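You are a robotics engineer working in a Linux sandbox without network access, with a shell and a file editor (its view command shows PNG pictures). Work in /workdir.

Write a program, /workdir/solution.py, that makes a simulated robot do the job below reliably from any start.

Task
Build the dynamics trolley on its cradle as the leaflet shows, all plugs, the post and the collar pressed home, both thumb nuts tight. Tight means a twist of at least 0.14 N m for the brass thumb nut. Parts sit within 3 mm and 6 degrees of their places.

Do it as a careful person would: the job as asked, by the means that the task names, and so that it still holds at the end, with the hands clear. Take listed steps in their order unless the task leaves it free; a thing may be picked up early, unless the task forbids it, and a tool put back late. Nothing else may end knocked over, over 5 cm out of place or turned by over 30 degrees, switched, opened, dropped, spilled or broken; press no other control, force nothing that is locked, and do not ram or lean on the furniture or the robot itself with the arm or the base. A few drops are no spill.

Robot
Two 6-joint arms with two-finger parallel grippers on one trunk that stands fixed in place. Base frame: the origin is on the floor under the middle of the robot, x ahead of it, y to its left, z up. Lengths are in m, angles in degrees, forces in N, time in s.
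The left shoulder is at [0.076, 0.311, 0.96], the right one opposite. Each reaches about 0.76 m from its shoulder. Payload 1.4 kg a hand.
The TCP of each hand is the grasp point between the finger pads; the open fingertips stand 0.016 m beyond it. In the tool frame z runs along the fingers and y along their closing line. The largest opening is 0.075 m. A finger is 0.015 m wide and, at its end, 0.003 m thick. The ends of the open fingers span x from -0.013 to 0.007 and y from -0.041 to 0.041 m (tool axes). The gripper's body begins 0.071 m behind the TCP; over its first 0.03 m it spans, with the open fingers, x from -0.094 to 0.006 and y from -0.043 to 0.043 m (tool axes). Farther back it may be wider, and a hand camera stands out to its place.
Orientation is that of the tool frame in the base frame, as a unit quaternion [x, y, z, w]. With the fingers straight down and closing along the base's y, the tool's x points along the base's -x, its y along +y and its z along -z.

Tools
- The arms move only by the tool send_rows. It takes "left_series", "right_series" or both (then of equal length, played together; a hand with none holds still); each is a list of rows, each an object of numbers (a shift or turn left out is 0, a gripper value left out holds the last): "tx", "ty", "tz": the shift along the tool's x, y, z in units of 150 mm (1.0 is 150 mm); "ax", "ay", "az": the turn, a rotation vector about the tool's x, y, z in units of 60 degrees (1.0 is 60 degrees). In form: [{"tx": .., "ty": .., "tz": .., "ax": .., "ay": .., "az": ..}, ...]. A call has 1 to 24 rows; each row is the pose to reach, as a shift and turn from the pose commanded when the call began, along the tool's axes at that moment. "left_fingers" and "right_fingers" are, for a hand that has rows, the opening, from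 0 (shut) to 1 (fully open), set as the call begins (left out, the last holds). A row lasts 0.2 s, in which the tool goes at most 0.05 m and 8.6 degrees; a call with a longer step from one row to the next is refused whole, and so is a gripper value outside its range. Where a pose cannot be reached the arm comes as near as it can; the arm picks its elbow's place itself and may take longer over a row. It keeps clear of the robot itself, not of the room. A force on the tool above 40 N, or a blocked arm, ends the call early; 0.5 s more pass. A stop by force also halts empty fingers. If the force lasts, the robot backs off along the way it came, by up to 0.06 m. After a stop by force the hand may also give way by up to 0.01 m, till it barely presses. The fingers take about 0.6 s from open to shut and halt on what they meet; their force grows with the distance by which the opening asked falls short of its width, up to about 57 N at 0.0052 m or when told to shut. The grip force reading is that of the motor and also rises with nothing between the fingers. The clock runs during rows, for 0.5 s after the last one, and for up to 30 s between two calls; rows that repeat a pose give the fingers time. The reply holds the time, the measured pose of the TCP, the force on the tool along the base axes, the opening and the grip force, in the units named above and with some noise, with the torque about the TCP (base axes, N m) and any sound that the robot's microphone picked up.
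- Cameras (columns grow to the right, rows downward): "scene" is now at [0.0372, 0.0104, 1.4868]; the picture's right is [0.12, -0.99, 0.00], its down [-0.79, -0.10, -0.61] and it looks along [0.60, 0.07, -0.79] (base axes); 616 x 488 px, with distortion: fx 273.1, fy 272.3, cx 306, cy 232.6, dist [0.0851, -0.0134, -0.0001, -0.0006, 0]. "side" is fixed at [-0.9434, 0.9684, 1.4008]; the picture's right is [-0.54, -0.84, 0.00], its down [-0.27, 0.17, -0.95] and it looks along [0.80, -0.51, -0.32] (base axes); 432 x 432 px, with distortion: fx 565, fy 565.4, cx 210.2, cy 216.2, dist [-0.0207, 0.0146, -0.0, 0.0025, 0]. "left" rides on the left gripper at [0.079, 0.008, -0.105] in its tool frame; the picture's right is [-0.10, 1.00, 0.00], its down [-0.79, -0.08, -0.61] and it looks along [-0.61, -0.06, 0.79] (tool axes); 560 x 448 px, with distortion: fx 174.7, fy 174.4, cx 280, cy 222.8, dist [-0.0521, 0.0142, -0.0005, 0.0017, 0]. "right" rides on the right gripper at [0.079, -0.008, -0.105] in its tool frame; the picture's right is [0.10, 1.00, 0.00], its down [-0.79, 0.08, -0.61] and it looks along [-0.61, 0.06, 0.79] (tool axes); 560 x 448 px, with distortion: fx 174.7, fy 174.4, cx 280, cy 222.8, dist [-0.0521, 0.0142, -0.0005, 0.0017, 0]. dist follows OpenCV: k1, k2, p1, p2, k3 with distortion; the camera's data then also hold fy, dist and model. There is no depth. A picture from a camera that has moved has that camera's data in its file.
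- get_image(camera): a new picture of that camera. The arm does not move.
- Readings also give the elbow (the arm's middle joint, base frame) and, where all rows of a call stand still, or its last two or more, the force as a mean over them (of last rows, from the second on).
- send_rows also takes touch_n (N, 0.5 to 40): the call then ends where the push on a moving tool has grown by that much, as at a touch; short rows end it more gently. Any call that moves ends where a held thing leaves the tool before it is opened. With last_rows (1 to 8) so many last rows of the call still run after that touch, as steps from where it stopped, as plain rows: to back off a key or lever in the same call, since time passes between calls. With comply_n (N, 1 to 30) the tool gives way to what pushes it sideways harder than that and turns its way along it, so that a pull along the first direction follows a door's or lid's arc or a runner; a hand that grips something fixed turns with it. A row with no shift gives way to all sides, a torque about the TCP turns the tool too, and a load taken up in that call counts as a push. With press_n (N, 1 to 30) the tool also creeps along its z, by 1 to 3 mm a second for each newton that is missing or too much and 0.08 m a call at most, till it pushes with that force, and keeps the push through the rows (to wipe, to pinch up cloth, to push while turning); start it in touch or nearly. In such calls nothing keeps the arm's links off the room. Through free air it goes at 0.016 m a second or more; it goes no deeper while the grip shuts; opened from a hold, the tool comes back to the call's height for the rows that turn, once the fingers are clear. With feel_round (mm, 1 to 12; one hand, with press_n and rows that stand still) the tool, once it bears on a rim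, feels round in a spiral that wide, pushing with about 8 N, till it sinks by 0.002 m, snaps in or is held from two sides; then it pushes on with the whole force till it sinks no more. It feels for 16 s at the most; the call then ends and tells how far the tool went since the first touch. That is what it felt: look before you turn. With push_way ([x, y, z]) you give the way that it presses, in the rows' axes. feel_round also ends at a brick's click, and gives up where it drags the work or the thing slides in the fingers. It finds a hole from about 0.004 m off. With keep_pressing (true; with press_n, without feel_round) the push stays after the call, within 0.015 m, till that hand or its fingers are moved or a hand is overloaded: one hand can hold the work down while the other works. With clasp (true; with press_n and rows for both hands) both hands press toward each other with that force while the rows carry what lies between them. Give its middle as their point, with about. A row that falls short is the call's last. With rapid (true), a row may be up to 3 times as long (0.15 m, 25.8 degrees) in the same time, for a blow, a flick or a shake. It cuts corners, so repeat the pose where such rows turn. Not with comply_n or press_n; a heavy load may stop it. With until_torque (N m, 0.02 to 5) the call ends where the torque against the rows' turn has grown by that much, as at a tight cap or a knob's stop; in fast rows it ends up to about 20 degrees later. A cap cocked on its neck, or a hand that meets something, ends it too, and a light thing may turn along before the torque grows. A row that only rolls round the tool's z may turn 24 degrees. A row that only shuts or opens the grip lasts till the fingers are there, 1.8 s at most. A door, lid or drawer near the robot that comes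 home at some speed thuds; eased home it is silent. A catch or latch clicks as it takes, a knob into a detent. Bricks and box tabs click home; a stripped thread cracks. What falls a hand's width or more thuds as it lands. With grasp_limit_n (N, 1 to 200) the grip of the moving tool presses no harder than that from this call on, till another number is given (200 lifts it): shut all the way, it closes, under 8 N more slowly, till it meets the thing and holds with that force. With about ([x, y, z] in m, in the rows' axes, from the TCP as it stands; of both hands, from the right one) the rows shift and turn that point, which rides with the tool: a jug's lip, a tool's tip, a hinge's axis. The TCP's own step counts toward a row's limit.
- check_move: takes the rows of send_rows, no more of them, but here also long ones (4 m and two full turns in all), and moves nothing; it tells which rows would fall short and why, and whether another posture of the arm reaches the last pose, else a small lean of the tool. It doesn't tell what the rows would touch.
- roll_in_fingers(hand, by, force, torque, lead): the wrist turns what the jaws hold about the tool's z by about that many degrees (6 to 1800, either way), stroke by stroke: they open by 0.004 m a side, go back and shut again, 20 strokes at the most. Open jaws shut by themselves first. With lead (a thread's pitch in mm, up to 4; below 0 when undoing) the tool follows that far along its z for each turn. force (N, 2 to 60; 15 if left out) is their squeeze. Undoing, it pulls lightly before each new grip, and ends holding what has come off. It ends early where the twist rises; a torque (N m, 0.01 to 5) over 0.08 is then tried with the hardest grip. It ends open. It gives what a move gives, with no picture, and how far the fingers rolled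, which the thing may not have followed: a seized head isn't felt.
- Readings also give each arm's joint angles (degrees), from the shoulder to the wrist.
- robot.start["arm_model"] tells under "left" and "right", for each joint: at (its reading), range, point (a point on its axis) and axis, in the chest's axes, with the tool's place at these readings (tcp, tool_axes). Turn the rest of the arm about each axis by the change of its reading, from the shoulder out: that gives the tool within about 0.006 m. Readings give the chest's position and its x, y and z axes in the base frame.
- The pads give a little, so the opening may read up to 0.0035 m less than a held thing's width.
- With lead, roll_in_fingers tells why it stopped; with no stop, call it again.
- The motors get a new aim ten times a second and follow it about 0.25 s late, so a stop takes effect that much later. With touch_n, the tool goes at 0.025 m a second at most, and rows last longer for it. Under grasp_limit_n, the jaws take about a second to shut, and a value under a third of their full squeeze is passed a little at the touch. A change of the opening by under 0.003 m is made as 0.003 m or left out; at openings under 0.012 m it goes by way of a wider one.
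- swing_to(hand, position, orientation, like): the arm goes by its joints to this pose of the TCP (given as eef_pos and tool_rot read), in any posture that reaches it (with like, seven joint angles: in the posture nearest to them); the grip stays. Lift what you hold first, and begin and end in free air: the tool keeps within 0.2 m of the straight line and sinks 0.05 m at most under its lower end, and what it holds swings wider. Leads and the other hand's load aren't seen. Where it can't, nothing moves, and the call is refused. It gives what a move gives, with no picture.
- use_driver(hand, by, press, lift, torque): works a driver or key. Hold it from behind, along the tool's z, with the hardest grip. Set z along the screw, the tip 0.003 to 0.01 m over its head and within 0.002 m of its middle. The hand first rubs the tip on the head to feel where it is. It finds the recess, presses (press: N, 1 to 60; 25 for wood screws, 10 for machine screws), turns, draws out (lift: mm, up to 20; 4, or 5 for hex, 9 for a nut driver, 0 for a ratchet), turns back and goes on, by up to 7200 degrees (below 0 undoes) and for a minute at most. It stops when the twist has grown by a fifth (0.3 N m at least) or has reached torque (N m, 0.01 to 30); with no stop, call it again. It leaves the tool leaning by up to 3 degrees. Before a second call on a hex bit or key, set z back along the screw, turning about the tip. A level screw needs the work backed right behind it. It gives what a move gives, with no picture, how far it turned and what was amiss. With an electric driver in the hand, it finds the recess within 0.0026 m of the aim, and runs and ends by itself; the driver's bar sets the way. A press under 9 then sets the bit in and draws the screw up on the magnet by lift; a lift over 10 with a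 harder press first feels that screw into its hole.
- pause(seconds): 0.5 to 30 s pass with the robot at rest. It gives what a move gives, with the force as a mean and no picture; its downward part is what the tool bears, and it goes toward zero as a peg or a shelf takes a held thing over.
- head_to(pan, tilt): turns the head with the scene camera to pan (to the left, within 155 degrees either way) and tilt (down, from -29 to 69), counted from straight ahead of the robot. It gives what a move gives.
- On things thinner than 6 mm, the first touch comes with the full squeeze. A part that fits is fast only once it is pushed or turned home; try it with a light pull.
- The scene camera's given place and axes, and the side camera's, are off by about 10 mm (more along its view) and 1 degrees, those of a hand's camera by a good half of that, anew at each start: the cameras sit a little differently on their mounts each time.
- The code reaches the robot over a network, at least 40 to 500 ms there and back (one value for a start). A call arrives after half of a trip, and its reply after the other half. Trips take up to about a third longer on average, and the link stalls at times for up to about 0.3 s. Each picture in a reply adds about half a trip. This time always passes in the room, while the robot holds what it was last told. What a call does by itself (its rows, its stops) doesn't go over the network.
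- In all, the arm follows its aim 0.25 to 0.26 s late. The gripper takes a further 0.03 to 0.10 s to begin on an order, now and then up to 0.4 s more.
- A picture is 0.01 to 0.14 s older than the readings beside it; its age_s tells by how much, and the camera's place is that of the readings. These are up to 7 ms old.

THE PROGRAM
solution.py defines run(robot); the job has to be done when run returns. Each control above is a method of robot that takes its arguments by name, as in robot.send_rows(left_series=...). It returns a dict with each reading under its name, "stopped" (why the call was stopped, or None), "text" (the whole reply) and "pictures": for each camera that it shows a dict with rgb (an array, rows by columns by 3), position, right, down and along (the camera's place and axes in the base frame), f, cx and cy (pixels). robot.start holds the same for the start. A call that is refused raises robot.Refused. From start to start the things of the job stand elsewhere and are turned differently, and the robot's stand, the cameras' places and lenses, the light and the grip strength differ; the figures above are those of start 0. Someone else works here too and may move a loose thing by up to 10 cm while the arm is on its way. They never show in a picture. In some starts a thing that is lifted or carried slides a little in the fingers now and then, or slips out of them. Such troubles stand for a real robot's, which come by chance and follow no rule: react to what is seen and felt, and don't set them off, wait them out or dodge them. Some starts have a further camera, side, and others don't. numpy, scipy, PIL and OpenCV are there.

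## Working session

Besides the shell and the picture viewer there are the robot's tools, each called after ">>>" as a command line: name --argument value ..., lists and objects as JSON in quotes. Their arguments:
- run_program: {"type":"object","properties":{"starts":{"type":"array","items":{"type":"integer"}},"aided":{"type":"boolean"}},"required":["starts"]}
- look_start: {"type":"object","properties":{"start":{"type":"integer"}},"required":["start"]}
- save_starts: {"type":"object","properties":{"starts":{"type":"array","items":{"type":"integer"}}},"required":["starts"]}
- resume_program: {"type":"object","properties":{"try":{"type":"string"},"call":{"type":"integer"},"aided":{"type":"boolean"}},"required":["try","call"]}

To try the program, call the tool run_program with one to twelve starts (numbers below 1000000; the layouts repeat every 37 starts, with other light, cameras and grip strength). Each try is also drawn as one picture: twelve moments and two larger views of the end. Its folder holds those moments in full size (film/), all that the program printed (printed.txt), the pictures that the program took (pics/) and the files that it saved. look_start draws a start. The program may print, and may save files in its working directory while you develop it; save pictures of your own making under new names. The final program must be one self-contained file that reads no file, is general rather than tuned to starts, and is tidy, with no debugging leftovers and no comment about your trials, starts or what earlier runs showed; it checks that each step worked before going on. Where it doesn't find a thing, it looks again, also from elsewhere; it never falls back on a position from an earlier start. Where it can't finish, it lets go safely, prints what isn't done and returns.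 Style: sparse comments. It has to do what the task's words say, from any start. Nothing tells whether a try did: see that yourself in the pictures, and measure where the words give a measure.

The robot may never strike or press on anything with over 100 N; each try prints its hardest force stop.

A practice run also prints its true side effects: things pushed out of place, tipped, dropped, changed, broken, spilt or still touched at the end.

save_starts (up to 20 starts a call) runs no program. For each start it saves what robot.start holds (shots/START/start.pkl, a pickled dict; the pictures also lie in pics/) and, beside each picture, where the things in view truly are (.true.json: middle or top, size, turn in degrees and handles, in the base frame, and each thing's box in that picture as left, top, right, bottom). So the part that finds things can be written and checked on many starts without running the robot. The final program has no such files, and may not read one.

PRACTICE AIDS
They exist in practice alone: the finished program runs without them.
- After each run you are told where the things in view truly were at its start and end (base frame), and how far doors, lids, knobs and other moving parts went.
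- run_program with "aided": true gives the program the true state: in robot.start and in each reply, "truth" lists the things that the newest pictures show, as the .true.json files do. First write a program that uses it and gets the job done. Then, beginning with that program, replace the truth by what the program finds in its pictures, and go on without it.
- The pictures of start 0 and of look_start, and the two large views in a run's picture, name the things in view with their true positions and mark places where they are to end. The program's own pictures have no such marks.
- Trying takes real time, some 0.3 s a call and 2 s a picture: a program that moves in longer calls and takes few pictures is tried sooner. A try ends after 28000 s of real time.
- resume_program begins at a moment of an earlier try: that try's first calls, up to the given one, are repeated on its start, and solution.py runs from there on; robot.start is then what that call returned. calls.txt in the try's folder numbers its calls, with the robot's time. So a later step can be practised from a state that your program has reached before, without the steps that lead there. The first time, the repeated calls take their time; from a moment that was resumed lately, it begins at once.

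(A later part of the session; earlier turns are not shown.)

```bash
cd /workdir && cat src/c_view.py src/d_chain.py src/e_belief.py
```

```text
def tone(rgb):
    """Log brightness and two log colour ratios; their differences ignore exposure and tint."""
    log = np.log(rgb + np.float32(14))
    return log @ np.array([[0.2, 0.9, -0.45], [0.25, -0.9, -0.45], [0.1, 0, 0.9]], np.float32)


def likeness(tones, colour):
    return np.exp(-0.5 * (((tones - tone(np.array(colour))) / (0.25, 0.16, 0.22)) ** 2).sum(-1))


def lookup(image, uv):
    flat = np.asarray(uv, np.float32).reshape(-1, 2)
    padded = np.zeros((len(flat) // 512 * 512 + 512, 2), np.float32)
    padded[:len(flat)] = flat
    out = cv2.remap(image, padded.reshape(-1, 512, 2), None, cv2.INTER_LINEAR, borderMode=cv2.BORDER_REPLICATE)
    return out.reshape(len(padded), -1)[:len(flat)].reshape(uv.shape[:-1] + (-1,))


class Picture:
    def __init__(self, data):
        self.rgb = np.asarray(data['rgb'], np.float32)
        self.f = np.array([data['f'], data.get('fy', data['f'])])
        self.middle = np.array([data['cx'], data['cy']])
        self.dist = np.array(data.get('dist', np.zeros(5)), float)
        self.size = np.array(self.rgb.shape[1::-1])
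        self.stated = at(*np.array(data['position']) * 1000)
        self.stated[:3, :3] = Rotation.from_matrix(np.c_[data['right'], data['down'], data['along']]).as_matrix()
        self._tones = {}

    def tones(self, blur):
        if blur not in self._tones:
            self._tones[blur] = tone(cv2.GaussianBlur(self.rgb, (0, 0), blur))
        return self._tones[blur]

    def project(self, points):
        """Pixels of points in the camera's frame."""
        z = np.maximum(points[..., 2], 1e-3)
        x, y = np.clip(points[..., 0] / z, -3, 3), np.clip(points[..., 1] / z, -3, 3)
        k1, k2, p1, p2, k3 = self.dist
        r2 = x * x + y * y
        s = np.minimum(r2, 5.0 if self.f[0] < 200 else 2.6)
        gain = 1 + s * (k1 + s * (k2 + s * k3))
        u = x * gain + 2 * p1 * x * y + p2 * (r2 + 2 * x * x)
        v = y * gain + 2 * p2 * x * y + p1 * (r2 + 2 * y * y)
        return np.stack([u, v], -1) * self.f + self.middle

    def rays(self, uv):
        K = np.array([[self.f[0], 0, self.middle[0]], [0, self.f[1], self.middle[1]], [0, 0, 1]])
        xy = cv2.undistortPoints(np.asarray(uv, float).reshape(-1, 1, 2), K, self.dist)[:, 0]
        return unit(np.c_[xy, np.ones(len(xy))])

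    def slopes(self, camera, points):
        """Pixels of world points, and their change with a shift of the points."""
        local = apply(inv(camera), points)
        uv = self.project(local)
        return uv, np.stack([self.project(local + 0.01 * e) - uv for e in camera[:3, :3]], -1) * 100

    def inside(self, uv, margin=3):
        return ((uv > margin) & (uv < self.size - 1 - margin)).all(-1)


class Outline:
    """The visible colour edges of some of the bodies, as a camera should show them."""

    def __init__(self, picture, camera, bodies, wanted, spacing=2.0, width=1.6):
        eye, back = camera[:3, 3], inv(camera)
        parts = []
        for b in wanted:
            shape, T = bodies[b]
            sight = shape.points - apply(inv(T), eye)
            facing = np.einsum('nkj,nj->nk', shape.faces, sight) < 0
            k = np.flatnonzero(np.where(shape.finish[shape.owner, 1] > 0, facing.any(1), facing[:, 0] != facing[:, 1]))
            local = apply(back @ T, shape.points[k])
            seen = (local[:, 2] > 15) & picture.inside(picture.project(local))
            k, local = k[seen], local[seen]
            ahead = picture.project(local + 0.01 * shape.tangents[k] @ (back @ T)[:3, :3].T)
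            run = np.cumsum(norm(ahead - picture.project(local)) * 100 * shape.length[k]) / spacing
            k = k[np.diff(np.floor(run), prepend=0) > 0]
            out = unit(np.cross(shape.tangents[k], sight[k]))
            out *= np.sign((out * shape.faces[k].sum(1)).sum(1))[:, None]
            R = T[:3, :3].T
            parts.append((np.full(len(k), b), shape.owner[k], *shape.finish[shape.owner[k]].T,
                          apply(T, shape.points[k]), shape.tangents[k] @ R, out @ R))
        body, owner, shiny, shade, points, tangents, out = map(np.concatenate, zip(*parts))
        uv, slope = picture.slopes(camera, points)
        along = unit(np.einsum('nij,nj->ni', slope, tangents))
        normal = np.c_[-along[:, 1], along[:, 0]]
        rate = np.einsum('ni,nij,nj->n', normal, slope, out)
        normal *= np.sign(rate)[:, None]
        offsets = np.array([-width, -0.4, 0.4, width])[:, None, None] / np.maximum(np.abs(rate), 0.05)[:, None]
        hit, solid, colour = cast(eye, unit(points + offsets * out - eye).reshape(-1, 3), bodies)
        hit, solid, colour = hit.reshape(4, -1), solid.reshape(4, -1), colour.reshape(4, -1, 3)
        inner, outer = 0.4 * colour[0] + 0.6 * colour[1], 0.6 * colour[2] + 0.4 * colour[3]
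        keep = (hit[1] == body) & (solid[1] == owner) & (colour[:, :, 0] >= 0).all(0)
        # At its rim a shiny piece shows what lies behind it, dimmed.
        mirrors = shiny > 0
        inner[mirrors] = 0.78 * outer[mirrors]
        keep &= np.where(mirrors, outer.mean(1) > 90, norm(tone(np.abs(colour[2])) - tone(np.abs(colour[1]))) + shade > 0.17)
        self.picture = picture
        self.body, self.points, self.shade = body[keep], points[keep], shade[keep].astype(np.float32)
        self.uv, self.slope, self.normal = uv[keep], slope[keep], normal[keep]
        self.inner, self.outer = inner[keep], outer[keep]
        self.contrast = tone(self.outer.astype(np.float32)) - tone(self.inner.astype(np.float32))

    def motion(self):
        """How each edge point's pixel follows a twist of its body about the world's origin."""
        return np.concatenate([self.slope, np.cross(self.points[:, None], self.slope)], 2)

    def contrasts(self, uv, blur, reach, pick=slice(None)):
        """The contrasts that the picture has at uv, and the nearest ones that the edges could have."""
        tones, shift = self.picture.tones(blur), self.normal[pick] * reach
        found = lookup(tones, uv + shift) - lookup(tones, uv - shift)
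        wanted = np.broadcast_to(self.contrast[pick], found.shape).copy()
        wanted[..., 0] += np.clip(found[..., 0] - wanted[..., 0], -self.shade[pick], self.shade[pick])
        return found, wanted

    def match(self, uv=None, blur=0.7, reach=1.5, pick=slice(None)):
        """Per edge point, from 1 where the picture has the expected contrast down to -1."""
        found, wanted = self.contrasts(self.uv[pick] if uv is None else uv, blur, reach, pick)
        squares = np.einsum('...i,...i->...', found, found) + np.einsum('...i,...i->...', wanted, wanted)
        return 2 * np.einsum('...i,...i->...', found, wanted) / (squares + 0.004 + 0.04 * self.shade[pick])

    def measure(self, uv, reach):
        """How far each edge lies from uv along its normal, in pixels, and a weight for that."""
        s = np.arange(-reach - 1.0, reach + 1.01, 0.5)
        side = np.c_[self.normal[:, 1], -self.normal[:, 0]][:, None] * 0.7
        line = uv[:, None] + s[:, None] * self.normal[:, None]
        rgb = sum(lookup(self.picture.rgb, line + k * side) for k in (-1, 0, 1)) / 3
        darker = self.contrasts(uv, 0.7, reach + 0.5)[1][:, :1] - self.contrast[:, :1]
        inner = (self.inner + 14) * np.exp(-darker / 0.55) - 14
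        change, grey = self.outer - inner, unit(self.outer + inner)
        way = change - 0.6 * grey * (change * grey).sum(1, keepdims=True)
        profile = np.einsum('nsc,nc->ns', rgb, way / ((way * change).sum(1, keepdims=True) + 1))
        rise = profile[:, 2:] - profile[:, :-2]
        mid = rise[:, 1:-1]
        peak = (mid >= rise[:, :-2]) & (mid >= rise[:, 2:])
        k = np.argmax(peak * np.minimum(mid, 0.6) * np.exp(-0.5 * (s[2:-2] / reach) ** 2), 1)
        n = np.arange(len(k))
        a, b, c = rise[n, k], rise[n, k + 1], rise[n, k + 2]
        offset = s[k + 2] + 0.25 * np.clip((a - c) / np.minimum(a - 2 * b + c, -1e-6), -1, 1)
        weight = peak[n, k] * np.clip(b / 0.2, 0, 1) * np.clip(b * norm(change) / 14, 0, 1)
        return offset, weight * np.clip(self.match(uv + offset[:, None] * self.normal) * 2, 0, 1)
class Chain:
    """The kinematics of one arm."""

    STRAIGHT = np.radians([0, 0, 90, 0, 90, 0])

    def __init__(self, model, chest):
        self.used = norm(np.array(model['axis'])) > 0.5
        self.limits = np.radians(model['range'])[self.used]
        # Turned farther inward, the arm meets the neck.
        self.limits[0, 1] = np.radians(64)
        self.zero = np.radians(model['at'])[self.used]
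        self.points = (np.array(model['point'])[self.used] + chest) * 1000
        self.axes = unit(np.array(model['axis'])[self.used])
        self.tool = at(*(np.array(model['tcp']) + chest) * 1000)
        self.tool[:3, :3] = Rotation.from_matrix(np.transpose(model['tool_axes'])).as_matrix()
        self.tool, self.points, self.axes = self.frames(self.STRAIGHT)
        self.zero = self.STRAIGHT
        self.signs = np.sign((self.axes * [EZ, -EY, -EY, -EY, EZ, EX]).sum(1))
        self.wrist = np.r_[self.points[4, :2], self.points[5, 2]]

    def frames(self, q):
        """The tool's pose, and a point on each joint's axis with its direction."""
        R, t = np.eye(3), np.zeros(3)
        points, axes = np.empty((2, 6, 3))
        for j, (point, axis) in enumerate(zip(self.points, self.axes)):
            points[j], axes[j] = R @ point + t, R @ axis
            R = R @ cv2.Rodrigues(axis * (q[j] - self.zero[j]))[0]
            t = points[j] - R @ point
        T = at(*t)
        T[:3, :3] = R
        return T @ self.tool, points, axes

    def pose(self, q):
        return self.frames(q)[0]

    def jacobian(self, q, point=np.zeros(3)):
        """Shift of a point that rides with the tool, and the tool's turn, for each joint."""
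        _, points, axes = self.frames(q)
        return np.vstack([np.cross(axes, point - points).T, axes.T])

    def solve(self, T):
        """Joint angles for one or many poses; NaN where the arm is too short."""
        D = T @ inv(self.tool)
        ahead, side = D[..., :3, 0], D[..., :3, 1]
        wrist = D[..., :3, :3] @ self.wrist + D[..., :3, 3]
        flat = (wrist - self.points[0])[..., :2] @ [1, 1j]
        yaw = np.angle(flat)
        aim = ahead[..., :2] @ [1, 1j] * np.exp(-1j * yaw)
        pitch = np.arctan2(ahead[..., 2], aim.real)
        shoulder, elbow, hand, end = np.vstack([self.points[1:4], self.wrist])[:, ::2] @ [1, 1j]
        upper, fore = elbow - shoulder, hand - elbow
        goal = self.points[0, 0] + np.abs(flat) + 1j * wrist[..., 2] - shoulder - (end - hand) * np.exp(1j * pitch)
        cosine = (np.abs(goal) ** 2 - abs(upper) ** 2 - abs(fore) ** 2) / (2 * abs(upper * fore))
        bend = -np.arccos(np.where(np.abs(cosine) <= 1, cosine, np.nan)) - np.angle(fore / upper)
        with np.errstate(invalid='ignore'):
            lift = np.angle(goal / (upper + fore * np.exp(1j * bend)))
        up = np.stack([-np.sin(pitch) * np.cos(yaw), -np.sin(pitch) * np.sin(yaw), np.cos(pitch)], -1)
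        roll = np.arctan2((side * up).sum(-1), (side * np.cross(up, ahead)).sum(-1))
        angles = np.stack([yaw, lift, bend, pitch - lift - bend, np.arcsin(np.clip(aim.imag, -1, 1)), roll], -1)
        return self.STRAIGHT + ((angles + np.pi) % (2 * np.pi) - np.pi) * self.signs

    def bounds(self, ease=0):
        """The joints' ranges without the awkward postures; ease lets a posture be so much more awkward."""
        low = np.array([-100, -60, 30, -90, 15, -180]) - ease * np.array([1, 1, 0.6, 1, 1, 1])
        high = np.array([100, 110, 160, 90, 165, 180]) + ease
        return np.maximum(self.limits[:, 0], np.radians(low)), np.minimum(self.limits[:, 1], np.radians(high))

    def room(self, q, ease=0):
        """Degrees left to the nearest bound."""
        low, high = self.bounds(ease)
        return np.nan_to_num(np.degrees(np.minimum(q - low, high - q).min(-1)), nan=-99.0)
def spread(shift, degrees):
    """Standard deviations of a pose, from a number or three for its shift and for its turn."""
    return np.r_[np.ones(3) * shift, np.ones(3) * np.radians(degrees)]


class Belief:
    """One Kalman filter over all poses and over the errors of the arms and cameras."""

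    def __init__(self):
        self.cover = np.zeros((0, 0))
        self.owners = []
        self.random = np.random.default_rng(0)

    def enrol(self, owner, sigma):
        n = len(self.cover)
        self.cover = np.pad(self.cover, (0, len(sigma)))
        self.cover[n:, n:] = np.diag(np.square(sigma))
        self.owners.append(owner)
        return slice(n, n + len(sigma))

    def nudge(self, change):
        for owner in self.owners:
            owner.nudge(change[owner.slot])

    def save(self):
        return self.cover.copy(), [(owner.parent, owner.local.copy()) for owner in self.owners]

    def restore(self, saved):
        self.cover = saved[0].copy()
        for owner, (parent, local) in zip(self.owners, saved[1]):
            owner.parent, owner.local = parent, local.copy()

    def between(self, body, other):
        """How the body's pose relative to the other follows the filter's state, in the body's frame."""
        return twist_map(inv(body.pose)) @ (body.twists() - other.twists())

    def doubt(self, body, other):
        A = self.between(body, other)
        return A @ self.cover @ A.T

    def learn(self, A, gap, sigma):
        gain = np.linalg.solve(A @ self.cover @ A.T + np.diag(np.square(sigma)), A @ self.cover).T
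        self.nudge(gain @ gap)
        self.cover -= gain @ A @ self.cover
        self.cover = (self.cover + self.cover.T) / 2

    def search(self, picture, camera, bodies, group, anchor):
        """Tries many poses of the group within its doubt; returns the best as a step in the anchor's frame."""
        scene = [(b.shape, b.pose) for b in bodies]
        wanted = [bodies.index(b) for b in group]
        frame, view, doubt = anchor.pose, camera.pose, self.doubt(anchor, camera)
        best, cloud, prior = np.eye(4), 1.7 * doubt, np.linalg.pinv(doubt, 1e-12)
        for blur, count in ((2.5, 3000), (1.6, 1500), (1.0, 900), (0.7, 500)):
            move = frame @ best @ inv(frame)
            for k in wanted:
                scene[k] = bodies[k].shape, move @ bodies[k].pose
            outline = Outline(picture, view, scene, wanted, 2.0, 1.6)
            if len(outline.uv) < 10:
                break
            pick = self.random.permutation(len(outline.uv))[:200]
            steps = self.random.multivariate_normal(np.zeros(6), cloud, count, check_valid='ignore')
            steps[0] = 0
            shifts = np.einsum('nij,kj->kni', outline.motion()[pick] @ twist_map(frame @ best), steps)
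            if blur > 1 and np.median(norm(shifts)) < 1.2 * blur:
                continue
            total = steps + unstep(best)
            score = outline.match(outline.uv[pick] + shifts, blur, 1.2 * blur + 0.7, pick).mean(1)
            top = np.argsort(0.002 * ((total @ prior) * total).sum(1) - score)[:25]
            best, cloud = best @ step(steps[top[0]]), np.cov(steps[top].T) + 0.02 * cloud
        return unstep(best)

    def fit(self, picture, camera, bodies, group):
        """Matches a group that moves as one to the picture; returns how well each body shows."""
        saved, anchor, n = self.save(), group[0], len(self.cover)
        wanted = [bodies.index(b) for b in group]

        def trace():
            return Outline(picture, camera.pose, [(b.shape, b.pose) for b in bodies], wanted)

        outline, total = trace(), np.zeros(n)
        if len(outline.uv) < 10:
            return {}
        A = self.between(anchor, camera)
        motion = outline.motion() @ twist_map(anchor.pose) @ A
        if np.median(((motion @ self.cover) * motion).sum((1, 2))) > 1.0:
            found = self.search(picture, camera, bodies, group, anchor)
            total = self.cover @ A.T @ np.linalg.solve(A @ self.cover @ A.T + 1e-12 * np.eye(6), found)
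            self.nudge(total)
            outline = trace()
        for reach in (3, 2, 2):
            if len(outline.uv) < 10:
                self.restore(saved)
                return {}
            offset, weight = outline.measure(outline.uv, reach)
            across = np.einsum('ni,nij->nj', outline.normal, outline.motion())
            members = [(outline.body == k, bodies[k].twists() - camera.twists()) for k in wanted if k in outline.body]
            change = np.zeros(n)
            for _ in range(4):
                H, g = np.zeros((n, n)), np.zeros(n)
                for own, twists in members:
                    J, r = across[own], offset[own]
                    w = weight[own] / (1 + ((r - J @ (twists @ change)) / (reach / 3)) ** 2)
                    w /= 0.3 ** 2 * (1 + w.sum() / 60)
                    # Blur may swell or shrink a whole outline, so its size says little.
                    swell = J.T @ w / (w.sum() + 0.25 ** -2)
                    H += twists.T @ (J.T @ (J * w[:, None]) - np.outer(swell, J.T @ w)) @ twists
                    g += twists.T @ (J.T @ (w * r) - swell * (w @ r))
                after = np.linalg.solve(np.eye(n) + self.cover @ H, self.cover)
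                change = after @ (g + H @ total) - total
            self.nudge(change)
            total += change
            outline = trace()
            if norm(change @ np.swapaxes(motion, 1, 2)).max() < 0.4:
                break
        match = outline.match() if len(outline.uv) else np.zeros(0)
        if len(match) < 10 or match.mean() < 0.22:
            self.restore(saved)
            return {b: 0.0 for b in group}
        self.cover = (after + after.T) / 2
        return {bodies[k]: match[outline.body == k].mean() for k in wanted if (outline.body == k).sum() >= 8}

    def see(self, picture, camera, bodies, wanted):
        """Learns from one picture, group by group, the large and well known things first."""
        todo, scores = list(wanted), {}
        while todo:
            anchor = todo[0]
            slack = [np.diag(self.doubt(b, anchor)) @ np.repeat([1, b.shape.radius ** 2], 3) for b in todo]
            group = [b for b, s in zip(todo, slack) if s < 2.0 ** 2]
            scores.update(self.fit(picture, camera, bodies, group))
            todo = [b for b in todo if b not in group]
        return scores


class Body:
    """A rigid thing, placed relative to its parent."""

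    def __init__(self, belief, name, shape, parent, local, sigma):
        self.belief, self.name, self.shape, self.parent, self.local = belief, name, shape, parent, local.copy()
        self.slot = belief.enrol(self, sigma)

    @property
    def pose(self):
        return self.local if self.parent is None else self.parent.pose @ self.local

    @property
    def middle(self):
        return apply(self.pose, self.shape.centre) if self.shape else self.pose[:3, 3]

    def nudge(self, change):
        self.local = self.local @ step(change)

    def twists(self):
        out = np.zeros((6, len(self.belief.cover))) if self.parent is None else self.parent.twists()
        out[:, self.slot] = twist_map(self.pose)
        return out

    def attach(self, parent):
        """Gives the body a new parent and leaves it where it is."""
        F = np.eye(len(self.belief.cover))
        F[self.slot] = self.belief.between(self, parent)
        self.belief.cover = F @ self.belief.cover @ F.T
        self.parent, self.local = parent, inv(parent.pose) @ self.pose

    def loosen(self, sigma, frame=None):
        """Adds doubt, given about the body's middle along the axes of a frame (the world's if None)."""
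        axes = at(*self.middle)
        if frame is not None:
            axes[:3, :3] = frame[:3, :3]
        G = twist_map(inv(self.pose) @ axes) * sigma
        self.belief.cover[self.slot, self.slot] += G @ G.T

    def put(self, parent, local, sigma):
        """Forgets what was known and starts again from this place."""
        self.parent, self.local = parent, local.copy()
        self.belief.cover[self.slot] = self.belief.cover[:, self.slot] = 0
        self.loosen(sigma)
```

```bash
cd /workdir && cat src/f_hand.py src/g_cell.py
```

```text
EASE = 12


class Hand:
    """One arm. Its joints trail their aim by their friction, and they and its base truly stand off their readings."""

    STIFFNESS = np.array([66, 66, 66, 9.5, 9.5, 9.5]) * 1000
    DRIFT = np.radians([0.17, 0.17, 0.2, 0.4, 0.35, 0.3])
    SCATTER = np.radians([0.07, 0.08, 0.09, 0.07, 0.06, 0.06])

    def __init__(self, belief, name, start):
        self.belief, self.name, self.side = belief, name, 1 if name == 'left' else -1
        self.chain = Chain(start['arm_model'][name], np.array(start['chest position']))
        self.parent, self.local = None, np.zeros(15)
        self.slot = belief.enrol(self, np.r_[np.radians([0.6, 0.8, 0.8, 3.5, 3.5, 3.5]), self.DRIFT, 3.5, 3.5, 3.5])
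        # The readings are about right at the fingertips in a middle posture, whatever the joints' errors.
        middle = at(380, 300 * self.side, 830) @ turn(EY, 180)
        self.shifts = np.c_[-self.chain.jacobian(self.chain.solve(middle), middle[:3, 3])[:3], np.zeros((3, 6)), np.eye(3)]
        self.q = np.radians(start[name + '_joint angles'])[self.chain.used]
        self.read(start)
        self.picture = Picture(start['pictures'][name])
        self.mount = inv(self.chain.pose(self.q)) @ self.picture.stated
        self.camera = Body(belief, name, None, self, self.mount, spread((3.5, 3.5, 7), 0.5))
        self.aim, self.synced, self.asked = self.q, False, self.opening
        self.drag, self.trim = np.radians([0.22, 0.22, 0.17, 0.4, 0.55, 0.6]), np.radians([-0.08, -0.17, -0.1, 0, 0, 0])
        self.stiction = np.radians([0, 0.35, 0.25, 0.15, 0.1, 0.2])
        self.held, self.width, self.emptied, self._cache = None, 0, False, (None, None)
        self.home = self.chain.solve(at(290, 450 * self.side, 980) @ turn(EY, 180))

    @property
    def error(self):
        return self.local[:6] + self.local[6:12]

    @property
    def base(self):
        return at(*self.shifts @ self.local)

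    @property
    def pose(self):
        key = np.r_[self.q, self.local]
        if not np.array_equal(key, self._cache[0]):
            self._cache = key, self.pose_at(self.q)
        return self._cache[1]

    @property
    def bias(self):
        """How far off the aim has to lie for the joints to bear no load but what the hand carries."""
        if not self.held or self.held.parent is not self:
            return self.trim
        return self.trim + self.held.kind.weight * self.jacobian(self.held.middle)[2] / self.STIFFNESS

    @property
    def shape(self):
        return hand_shape(self.name, round(self.opening * 4) / 4)

    def loosen(self):
        """Allows for the bending of a loaded arm."""
        own = self.slot.start + np.arange(6, 12)
        self.belief.cover[own, own] += (2.5 * self.DRIFT) ** 2

    def nudge(self, change):
        self.local = self.local + change

    def twists(self):
        out = np.zeros((6, len(self.belief.cover)))
        out[:, self.slot] = np.c_[np.tile(self.jacobian(np.zeros(3)), 2), np.zeros((6, 3))] + np.eye(6, 3) @ self.shifts
        return out

    def jacobian(self, point):
        return self.chain.jacobian(self.q + self.error, point - self.base[:3, 3])

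    def joints(self, T):
        return self.chain.solve(inv(self.base) @ T) - self.error

    def pose_at(self, q):
        return self.base @ self.chain.pose(q + self.error)

    def room(self, T, ease=0):
        return self.chain.room(self.joints(T), ease)

    def nearest(self, T):
        """Joint angles for a pose, or for the nearest one within reach."""
        if self.room(T, EASE) >= 1.5:
            return self.joints(T)

        def miss(q):
            return unstep(inv(T) @ self.pose_at(q)) * np.repeat([1, 120], 3)

        low, high = self.chain.bounds(EASE)
        return least_squares(miss, np.clip(self.q, low + 0.03, high - 0.03), bounds=(low + 0.026, high - 0.026)).x

    def read(self, reply):
        """Takes a reply's readings; the tool's pose and the elbow refine the rounded joint angles."""
        def value(key):
            return np.array(reply[f'{self.name}_{key}'])

        q = np.radians(value('joint angles'))[self.chain.used]
        T, points, axes = self.chain.frames(q)
        J = self.chain.jacobian(q, T[:3, 3])
        elbow = np.cross(axes, points[2] - points).T * (np.arange(6) < 2)
        gap = np.r_[np.zeros(6), (value('eef_pos') * 1000 - T[:3, 3]) / 0.08, (value('elbow') * 1000 - points[2]) / 0.15,
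                    rotvec(Rotation.from_quat(value('tool_rot')).as_matrix() @ T[:3, :3].T) / 9e-4]
        A = np.vstack([np.eye(6) / 6e-4, J[:3] / 0.08, elbow / 0.15, J[3:] / 9e-4])
        self.moved_to(q + np.linalg.lstsq(A, gap, rcond=None)[0])
        self.opening, self.force, self.torque = float(value('opening')) * 1000, value('ft_force'), value('ft_torque')

    def moved_to(self, q):
        """Part of the arm's error changes with its posture, and is forgotten as it moves."""
        keep = np.exp(-np.degrees(np.abs(q - self.q).max()) / 25)
        own, cover = self.slot.start + np.arange(6, 12), self.belief.cover
        cover[own] *= keep
        cover[:, own] *= keep
        cover[own, own] += (1 - keep ** 2) * self.DRIFT ** 2
        self.q, self.local = q, self.local * np.repeat([1, keep, 1], (6, 6, 3))

    def friction(self, q):
        """How far each joint trails its aim; that grows with the weight it bears."""
        T, points, axes = self.chain.frames(q)
        middles = np.array([points[1:3].mean(0), points[2:4].mean(0), points[4], apply(T, (-30, 0, -100))])
        torques = (np.cross(middles - points[:, None], EZ) * axes[:, None]).sum(2)
        borne = np.arange(4) >= np.array([0, 0, 1, 2, 3, 3])[:, None]
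        return self.drag + 0.11 * np.abs(torques * borne @ (9.8, 11.8, 7.8, 8.8)) / self.STIFFNESS

    def lead(self, path):
        """Aims that draw the joints along a path against their friction."""
        aims, last = [], self.q
        pull = np.clip((self.aim - self.bias - self.q) / self.friction(self.q), -1, 1)
        for q in path:
            pull = np.clip(pull + (q - last) / np.radians(0.08), -1, 1)
            aims.append(q + self.bias + pull * self.friction(q))
            last = q
        return aims

    def spheres(self, q):
        """Middles of balls of radius 42 that cover the arm's links."""
        points = apply(self.base, self.chain.frames(q + self.error)[1])
        return np.vstack([points[0]] + [np.linspace(points[j], points[j + 1], n) for j, n in ((1, 7), (2, 7), (3, 3))])
class Trouble(Exception):
    """A step did not work as meant."""


FAULTS = Trouble, ArithmeticError, ValueError, cv2.error


class Cell:
    """The robot and what it knows of the table: looking, clearances and moves."""

    def __init__(self, robot):
        self.robot, self.belief = robot, Belief()
        self.hands = [Hand(self.belief, name, robot.start) for name in HANDS]
        top, others = room_shapes(520, 0)
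        self.table = Body(self.belief, 'table', top, None, at(z=TABLE), spread((0, 0, 1.5), 0))
        self.room = Body(self.belief, 'room', others, None, np.eye(4), np.zeros(6))
        self.head = Body(self.belief, 'scene', None, None, np.eye(4), np.zeros(6))
        self.things, self.current = [], None

    def other(self, hand):
        return self.hands[hand is self.hands[0]]

    def bodies(self):
        return self.hands + self.things + [self.table, self.room]

    def take_picture(self, hand):
        name = hand.name if hand else 'scene'
        picture = Picture(self.robot.get_image(camera=name)['pictures'][name])
        if hand:
            hand.moved_to(hand.chain.solve(picture.stated @ inv(hand.mount)))
            hand.picture = picture
        return picture

    def look(self, hand, *wanted):
        """Takes a picture with a hand's camera; returns how well each wanted body shows in it."""
        picture = self.take_picture(hand)
        if not hand.held and hand.opening > 20:
            self.belief.fit(picture, hand.camera, self.bodies(), [hand])
        return self.belief.see(picture, hand.camera, self.bodies(), wanted)

    def gaps(self, tools, points, limit, ignore=(), only=None):
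        """For each tool pose, the least distance of points in its frame to the things around."""
        world = apply(tools, points)
        best = np.full(world.shape[:-2], float(limit))
        low, high = world.reshape(-1, 3).min(0), world.reshape(-1, 3).max(0)
        for body in self.things + [self.table, self.room] if only is None else only:
            if body not in ignore and body.parent not in self.hands:
                T = body.pose
                corners = apply(T, body.shape.corners)
                if (corners.min(0) - limit < high).all() and (corners.max(0) + limit > low).all():
                    best = np.minimum(best, body.shape.distance(apply(inv(T), world), limit).min(-1))
        return best

    def load_points(self, hand):
        points = hand_points(hand.name, hand.opening)
        return np.vstack([points, apply(hand.held.local, hand.held.shape.skin(5))]) if hand.held else points

    def arms_gap(self, hand, q, other_q, limit, links_only=False):
        """The least distance between the two arms, with what they hold."""
        other = self.other(hand)
        mine, theirs = hand.spheres(q), other.spheres(other_q)
        T, U = hand.pose_at(q), other.pose_at(other_q)
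        best = min(limit, norm(mine[:, None] - theirs).min() - 84)
        for arm, tool, balls in ((hand, T, theirs), (other, U, mine)):
            best = min(best, arm.shape.distance(apply(inv(tool), balls), limit + 42).min() - 42)
        if not links_only and norm(T[:3, 3] - U[:3, 3]) < 480:
            points = apply(inv(U) @ T, self.load_points(hand))
            best = min(best, other.shape.distance(points, limit).min())
            if other.held:
                best = min(best, other.held.shape.distance(apply(inv(other.held.local), points), limit).min())
        return best

    def clearance(self, hand, path, limit):
        links = self.room.shape.distance(np.array([hand.spheres(q)[4:] for q in path]), limit + 50).min(1) - 50
        return np.minimum(links, self.gaps(np.array([hand.pose_at(q) for q in path]), self.load_points(hand), limit))

    def is_free(self, hand, path, margin):
        """Whether a path keeps a margin to everything, or draws clear of what is closer at its ends."""
        other = self.other(hand).q
        tips = np.array([apply(hand.pose_at(q), [(0, 0, 30), (90, 0, -110), (-90, 0, -80)]) for q in path])
        run = np.r_[0, np.cumsum(norm(np.diff(tips, axis=0)).max(1) + 1e-6)]

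        def keeps(gap, limit, spacing):
            along = np.linspace(0, run[-1], int(run[-1] / spacing) + 2)
            gaps = gap(np.array([np.interp(along, run, joint) for joint in path.T]).T, limit)
            ends = np.minimum(gaps[0] + 0.25 * np.maximum(along - 25, 0), gaps[-1] + 0.25 * np.maximum(along[::-1] - 25, 0))
            return (gaps >= np.minimum(ends, limit) - 1.5).all()

        return (hand.chain.room(path, EASE).min() > min(hand.chain.room(path[0], EASE), 0) - 0.5
                and all(keeps(functools.partial(self.clearance, hand), margin, spacing) for spacing in (40, 9))
                and keeps(lambda qs, limit: np.array([self.arms_gap(hand, q, other, limit) for q in qs]), margin + 10, 22))

    def call(self, control, **arguments):
        try:
            reply = control(**arguments)
        except self.robot.Refused as refusal:
            raise Trouble(f'a move was refused: {refusal}') from None
        if self.current and 'snap' in (reply.get('heard') or ''):
            self.current.snapped = True
        for hand in self.hands:
            hand.read(reply)
        return reply

    def send(self, hand, aims, opening=None, **options):
        """Plays joint aims as rows."""
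        if not np.isfinite(aims).all():
            raise Trouble(f'the {hand.name} arm cannot reach')
        scale = np.repeat([150, np.pi / 3], 3)
        if opening is not None:
            hand.asked = float(np.clip(opening, 0, 75))
            options[hand.name + '_fingers'] = hand.asked / 75
        rows, last = [], hand.aim
        low, high = hand.chain.bounds(21)
        for aim in np.clip(aims, low + 0.005, high - 0.005):
            d = unstep(inv(hand.chain.pose(last)) @ hand.chain.pose(aim))
            count = int(max(norm(d[:3]) / 42, np.degrees(norm(d[3:])) / 7.8)) + 1
            rows += list(np.linspace(last, aim, count + 1)[1:])
            last = aim
        for first in range(0, len(rows), 24):
            back, part = inv(hand.chain.pose(hand.aim)), rows[first:first + 24]
            series = [dict(zip(('tx', 'ty', 'tz', 'ax', 'ay', 'az'), (unstep(back @ hand.chain.pose(q)) / scale).tolist()))
                      for q in part]
            reply = self.call(self.robot.send_rows, **{hand.name + '_series': series}, **options)
            hand.aim = part[-1]
            if reply['stopped']:
                for each in self.hands:
                    each.aim, each.synced = each.q, False
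                hand.emptied = 'left the tool' in reply['stopped']
                raise Trouble(f'the {hand.name} arm stopped: {reply["stopped"]}')
            if 'out of reach' in reply['text']:
                hand.synced = False
                raise Trouble(f'the {hand.name} arm fell short')
        return reply

    def relax(self, hand, opening=None, **options):
        """Takes the load off the joints where they stand, and works the fingers."""
        self.send(hand, [hand.q + hand.bias] * 2, opening, **options)

    def follow(self, hand, path, rest=1, free=True, **options):
        """Draws the joints along a path; in free air their friction is learnt from where they end."""
        before, last = hand.q, path[-2] if len(path) > 1 else hand.q
        if np.abs(path[-1] - last).max() > np.radians(2):
            path = path[:-1] + [last + (path[-1] - last) * share for share in (0.5, 0.75, 0.9, 1)]
        aims = hand.lead(path)
        self.send(hand, aims + aims[-1:] * rest, **options)
        goal = hand.pose_at(path[-1])
        if free and hand.synced and (norm(goal[:3, 3] - hand.pose[:3, 3]) > 20 or angle(goal, hand.pose) > 5):
            hand.synced = False
            raise Trouble(f'the {hand.name} arm is held up')
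        pull = (hand.aim - hand.bias - path[-1]) / hand.friction(path[-1])
        moved = (np.abs(pull) > 0.99) & (np.abs(hand.q - before) > np.radians(0.1))
        miss = np.clip(path[-1] - hand.q, -0.008, 0.008) * moved * (free and hand.q[2] > np.radians(48))
        hand.drag = np.clip(hand.drag + 0.15 * miss * pull, 0.001, 0.02)
        hand.trim = hand.trim + 0.12 * miss

    def slide(self, hand, T, pace=12.0, **options):
        """Moves the tool in a straight line, as far as the arm allows."""
        start = hand.pose
        count = int(max(norm(T[:3, 3] - start[:3, 3]), 3 * angle(start, T)) / pace) + 1
        self.follow(hand, [hand.nearest(blend(start, T, (k + 1) / count)) for k in range(count)], **options)

    def route(self, hand, goal, detours=27, margin=22):
        """A free path of the joints to the goal, or None."""
        def raised(q, height):
            for lift in (height, height / 2, 0):
                T = at(z=lift) @ hand.pose_at(q)
                if lift == 0 or hand.room(T) > 0:
                    return hand.joints(T)

        def backed(q):
            T = hand.pose_at(q) @ at(z=-70)
            return hand.joints(T) if hand.room(T) > 0 else q

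        tops = [[raised(hand.q, h), raised(goal, h)] for h in (60, 140)] + [[backed(hand.q), backed(goal)]]
        ways = [[]] + tops + [[a, hand.home, b] for a, b in tops]
        ways += [[tops[k % 3][0], (hand.q + goal + hand.home) / 3 + self.belief.random.normal(0, 0.3, 6), tops[k // 3 % 3][1]]
                 for k in range(detours)]
        for way in ways:
            path = [hand.q]
            for q in way + [goal]:
                A, B = hand.pose_at(path[-1]), hand.pose_at(q)
                size = max(norm(A[:3, 3] - B[:3, 3]) / 28, angle(A, B) / 6, np.degrees(np.abs(q - path[-1]).max()) / 6)
                path += list(np.linspace(path[-1], q, int(size) + 2)[1:])
            if self.is_free(hand, np.array(path), margin):
                return path[1:]
        return None

    def travel(self, hand, goal, opening=None, shoo=True):
        """Goes to a pose or to joint angles through free air; shoo sends the other arm out of the way if need be."""
        if goal.ndim == 2:
            pose, goal = goal, hand.nearest(goal)
            if norm((hand.pose_at(goal) - pose)[:3, 3]) > 15:
                raise Trouble(f'the {hand.name} arm cannot reach')
        other = self.other(hand)
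        path = self.route(hand, goal) if not shoo or self.arms_gap(hand, goal, other.q, 22) >= 22 else None
        if path is None and shoo and np.abs(other.q - other.home).max() > 0.1:
            away = self.route(other, other.home) or self.route(other, other.home, margin=9)
            if away:
                self.follow(other, away)
            path = self.route(hand, goal)
        path = path or self.route(hand, goal, margin=9)
        if path is None:
            raise Trouble(f'the {hand.name} arm has no free way')
        self.follow(hand, path, opening=opening)
        if not hand.synced and min(self.clearance(hand, [hand.q], 25)[0], self.arms_gap(hand, hand.q, other.q, 25)) >= 20:
            self.swing(hand, goal)

    def swing(self, hand, q):
        """An absolute move, after which the commanded pose is known again."""
        T = hand.chain.pose(q)
        self.call(self.robot.swing_to, hand=hand.name, position=(T[:3, 3] / 1000).tolist(),
                  orientation=Rotation.from_matrix(T[:3, :3]).as_quat().tolist(), like=np.insert(np.degrees(q), 2, 0).tolist())
        hand.aim, hand.synced = q, True

    def settle(self, hand, T, point, slack, tries=7):
        """Creeps to the pose till a point that rides with the tool is within slack; returns the miss in slacks.

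        Its miss is counted after the shoulder alone has brought it to the right height."""
        local = apply(inv(T), point)
        for left in range(tries, -1, -1):
            now = hand.pose
            J = hand.jacobian(apply(now, local))
            weights = np.eye(6)
            weights[:2, 2] = -J[:2, 1] / J[2, 1]
            weights /= slack[:, None]
            miss = weights @ np.r_[point - apply(now, local), rotvec(T[:3, :3] @ now[:3, :3].T)]
            size = max(norm(miss[:2]), np.abs(miss[2:]).max())
            if size < 1 or not left:
                return size
            # Each joint that moves may stick or jump, so as few as possible do.
            options = []
            for use in itertools.product((False, True), repeat=6):
                A = weights @ J * use
                change = np.linalg.solve(A.T @ A + np.eye(6) * 300, A.T @ miss)
                if any(use) and hand.chain.room(hand.q + change, EASE) > min(hand.chain.room(hand.q, EASE), 1) - 0.1:
                    scatter = np.hypot(hand.SCATTER, 0.25 * change)
                    options.append((((miss - A @ change) ** 2).sum() + ((A * scatter) ** 2).sum(), change))
            if not options:
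                return size
            self.jog(hand, min(options, key=lambda option: option[0])[1])

    def jog(self, hand, change):
        """Moves joints by a little. Small steps are made as short pulses, which do not overshoot."""
        way, size, before = np.sign(change), np.abs(change), hand.q
        rest = hand.q + hand.bias
        pulsed = (size < np.radians(0.45)) & (np.arange(6) > 0)
        first = rest + way * (hand.friction(hand.q) + np.where(pulsed, hand.stiction + 1.6 * size, size))
        then = np.where(pulsed, rest + change, first)
        self.send(hand, [np.where(way != 0, aim, hand.aim) for aim in (first, then)])
        short = np.clip(size - (hand.q - before) * way, -0.004, 0.004) * np.abs(way)
        hand.stiction = np.clip(hand.stiction + 0.8 * short * pulsed, -0.003, 0.012)
        hand.drag = np.clip(hand.drag + 0.4 * short * ~pulsed * (short < 0.7 * size), 0.001, 0.02)

    def push_aim(self, hand, force, point):
        load = hand.jacobian(point)[:3].T @ force / hand.STIFFNESS
        return hand.q + hand.bias + load + np.sign(load) * np.minimum(np.abs(load), hand.friction(hand.q))

    def push(self, hand, force, point):
        """Leans on what the hand touches, with a force at a point."""
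        goal = self.push_aim(hand, force, point)
        count = int(np.degrees(np.abs(goal - hand.aim).max()) / 4) + 1
        self.send(hand, list(np.linspace(hand.aim, goal, count + 1)[1:]) + [goal])
```

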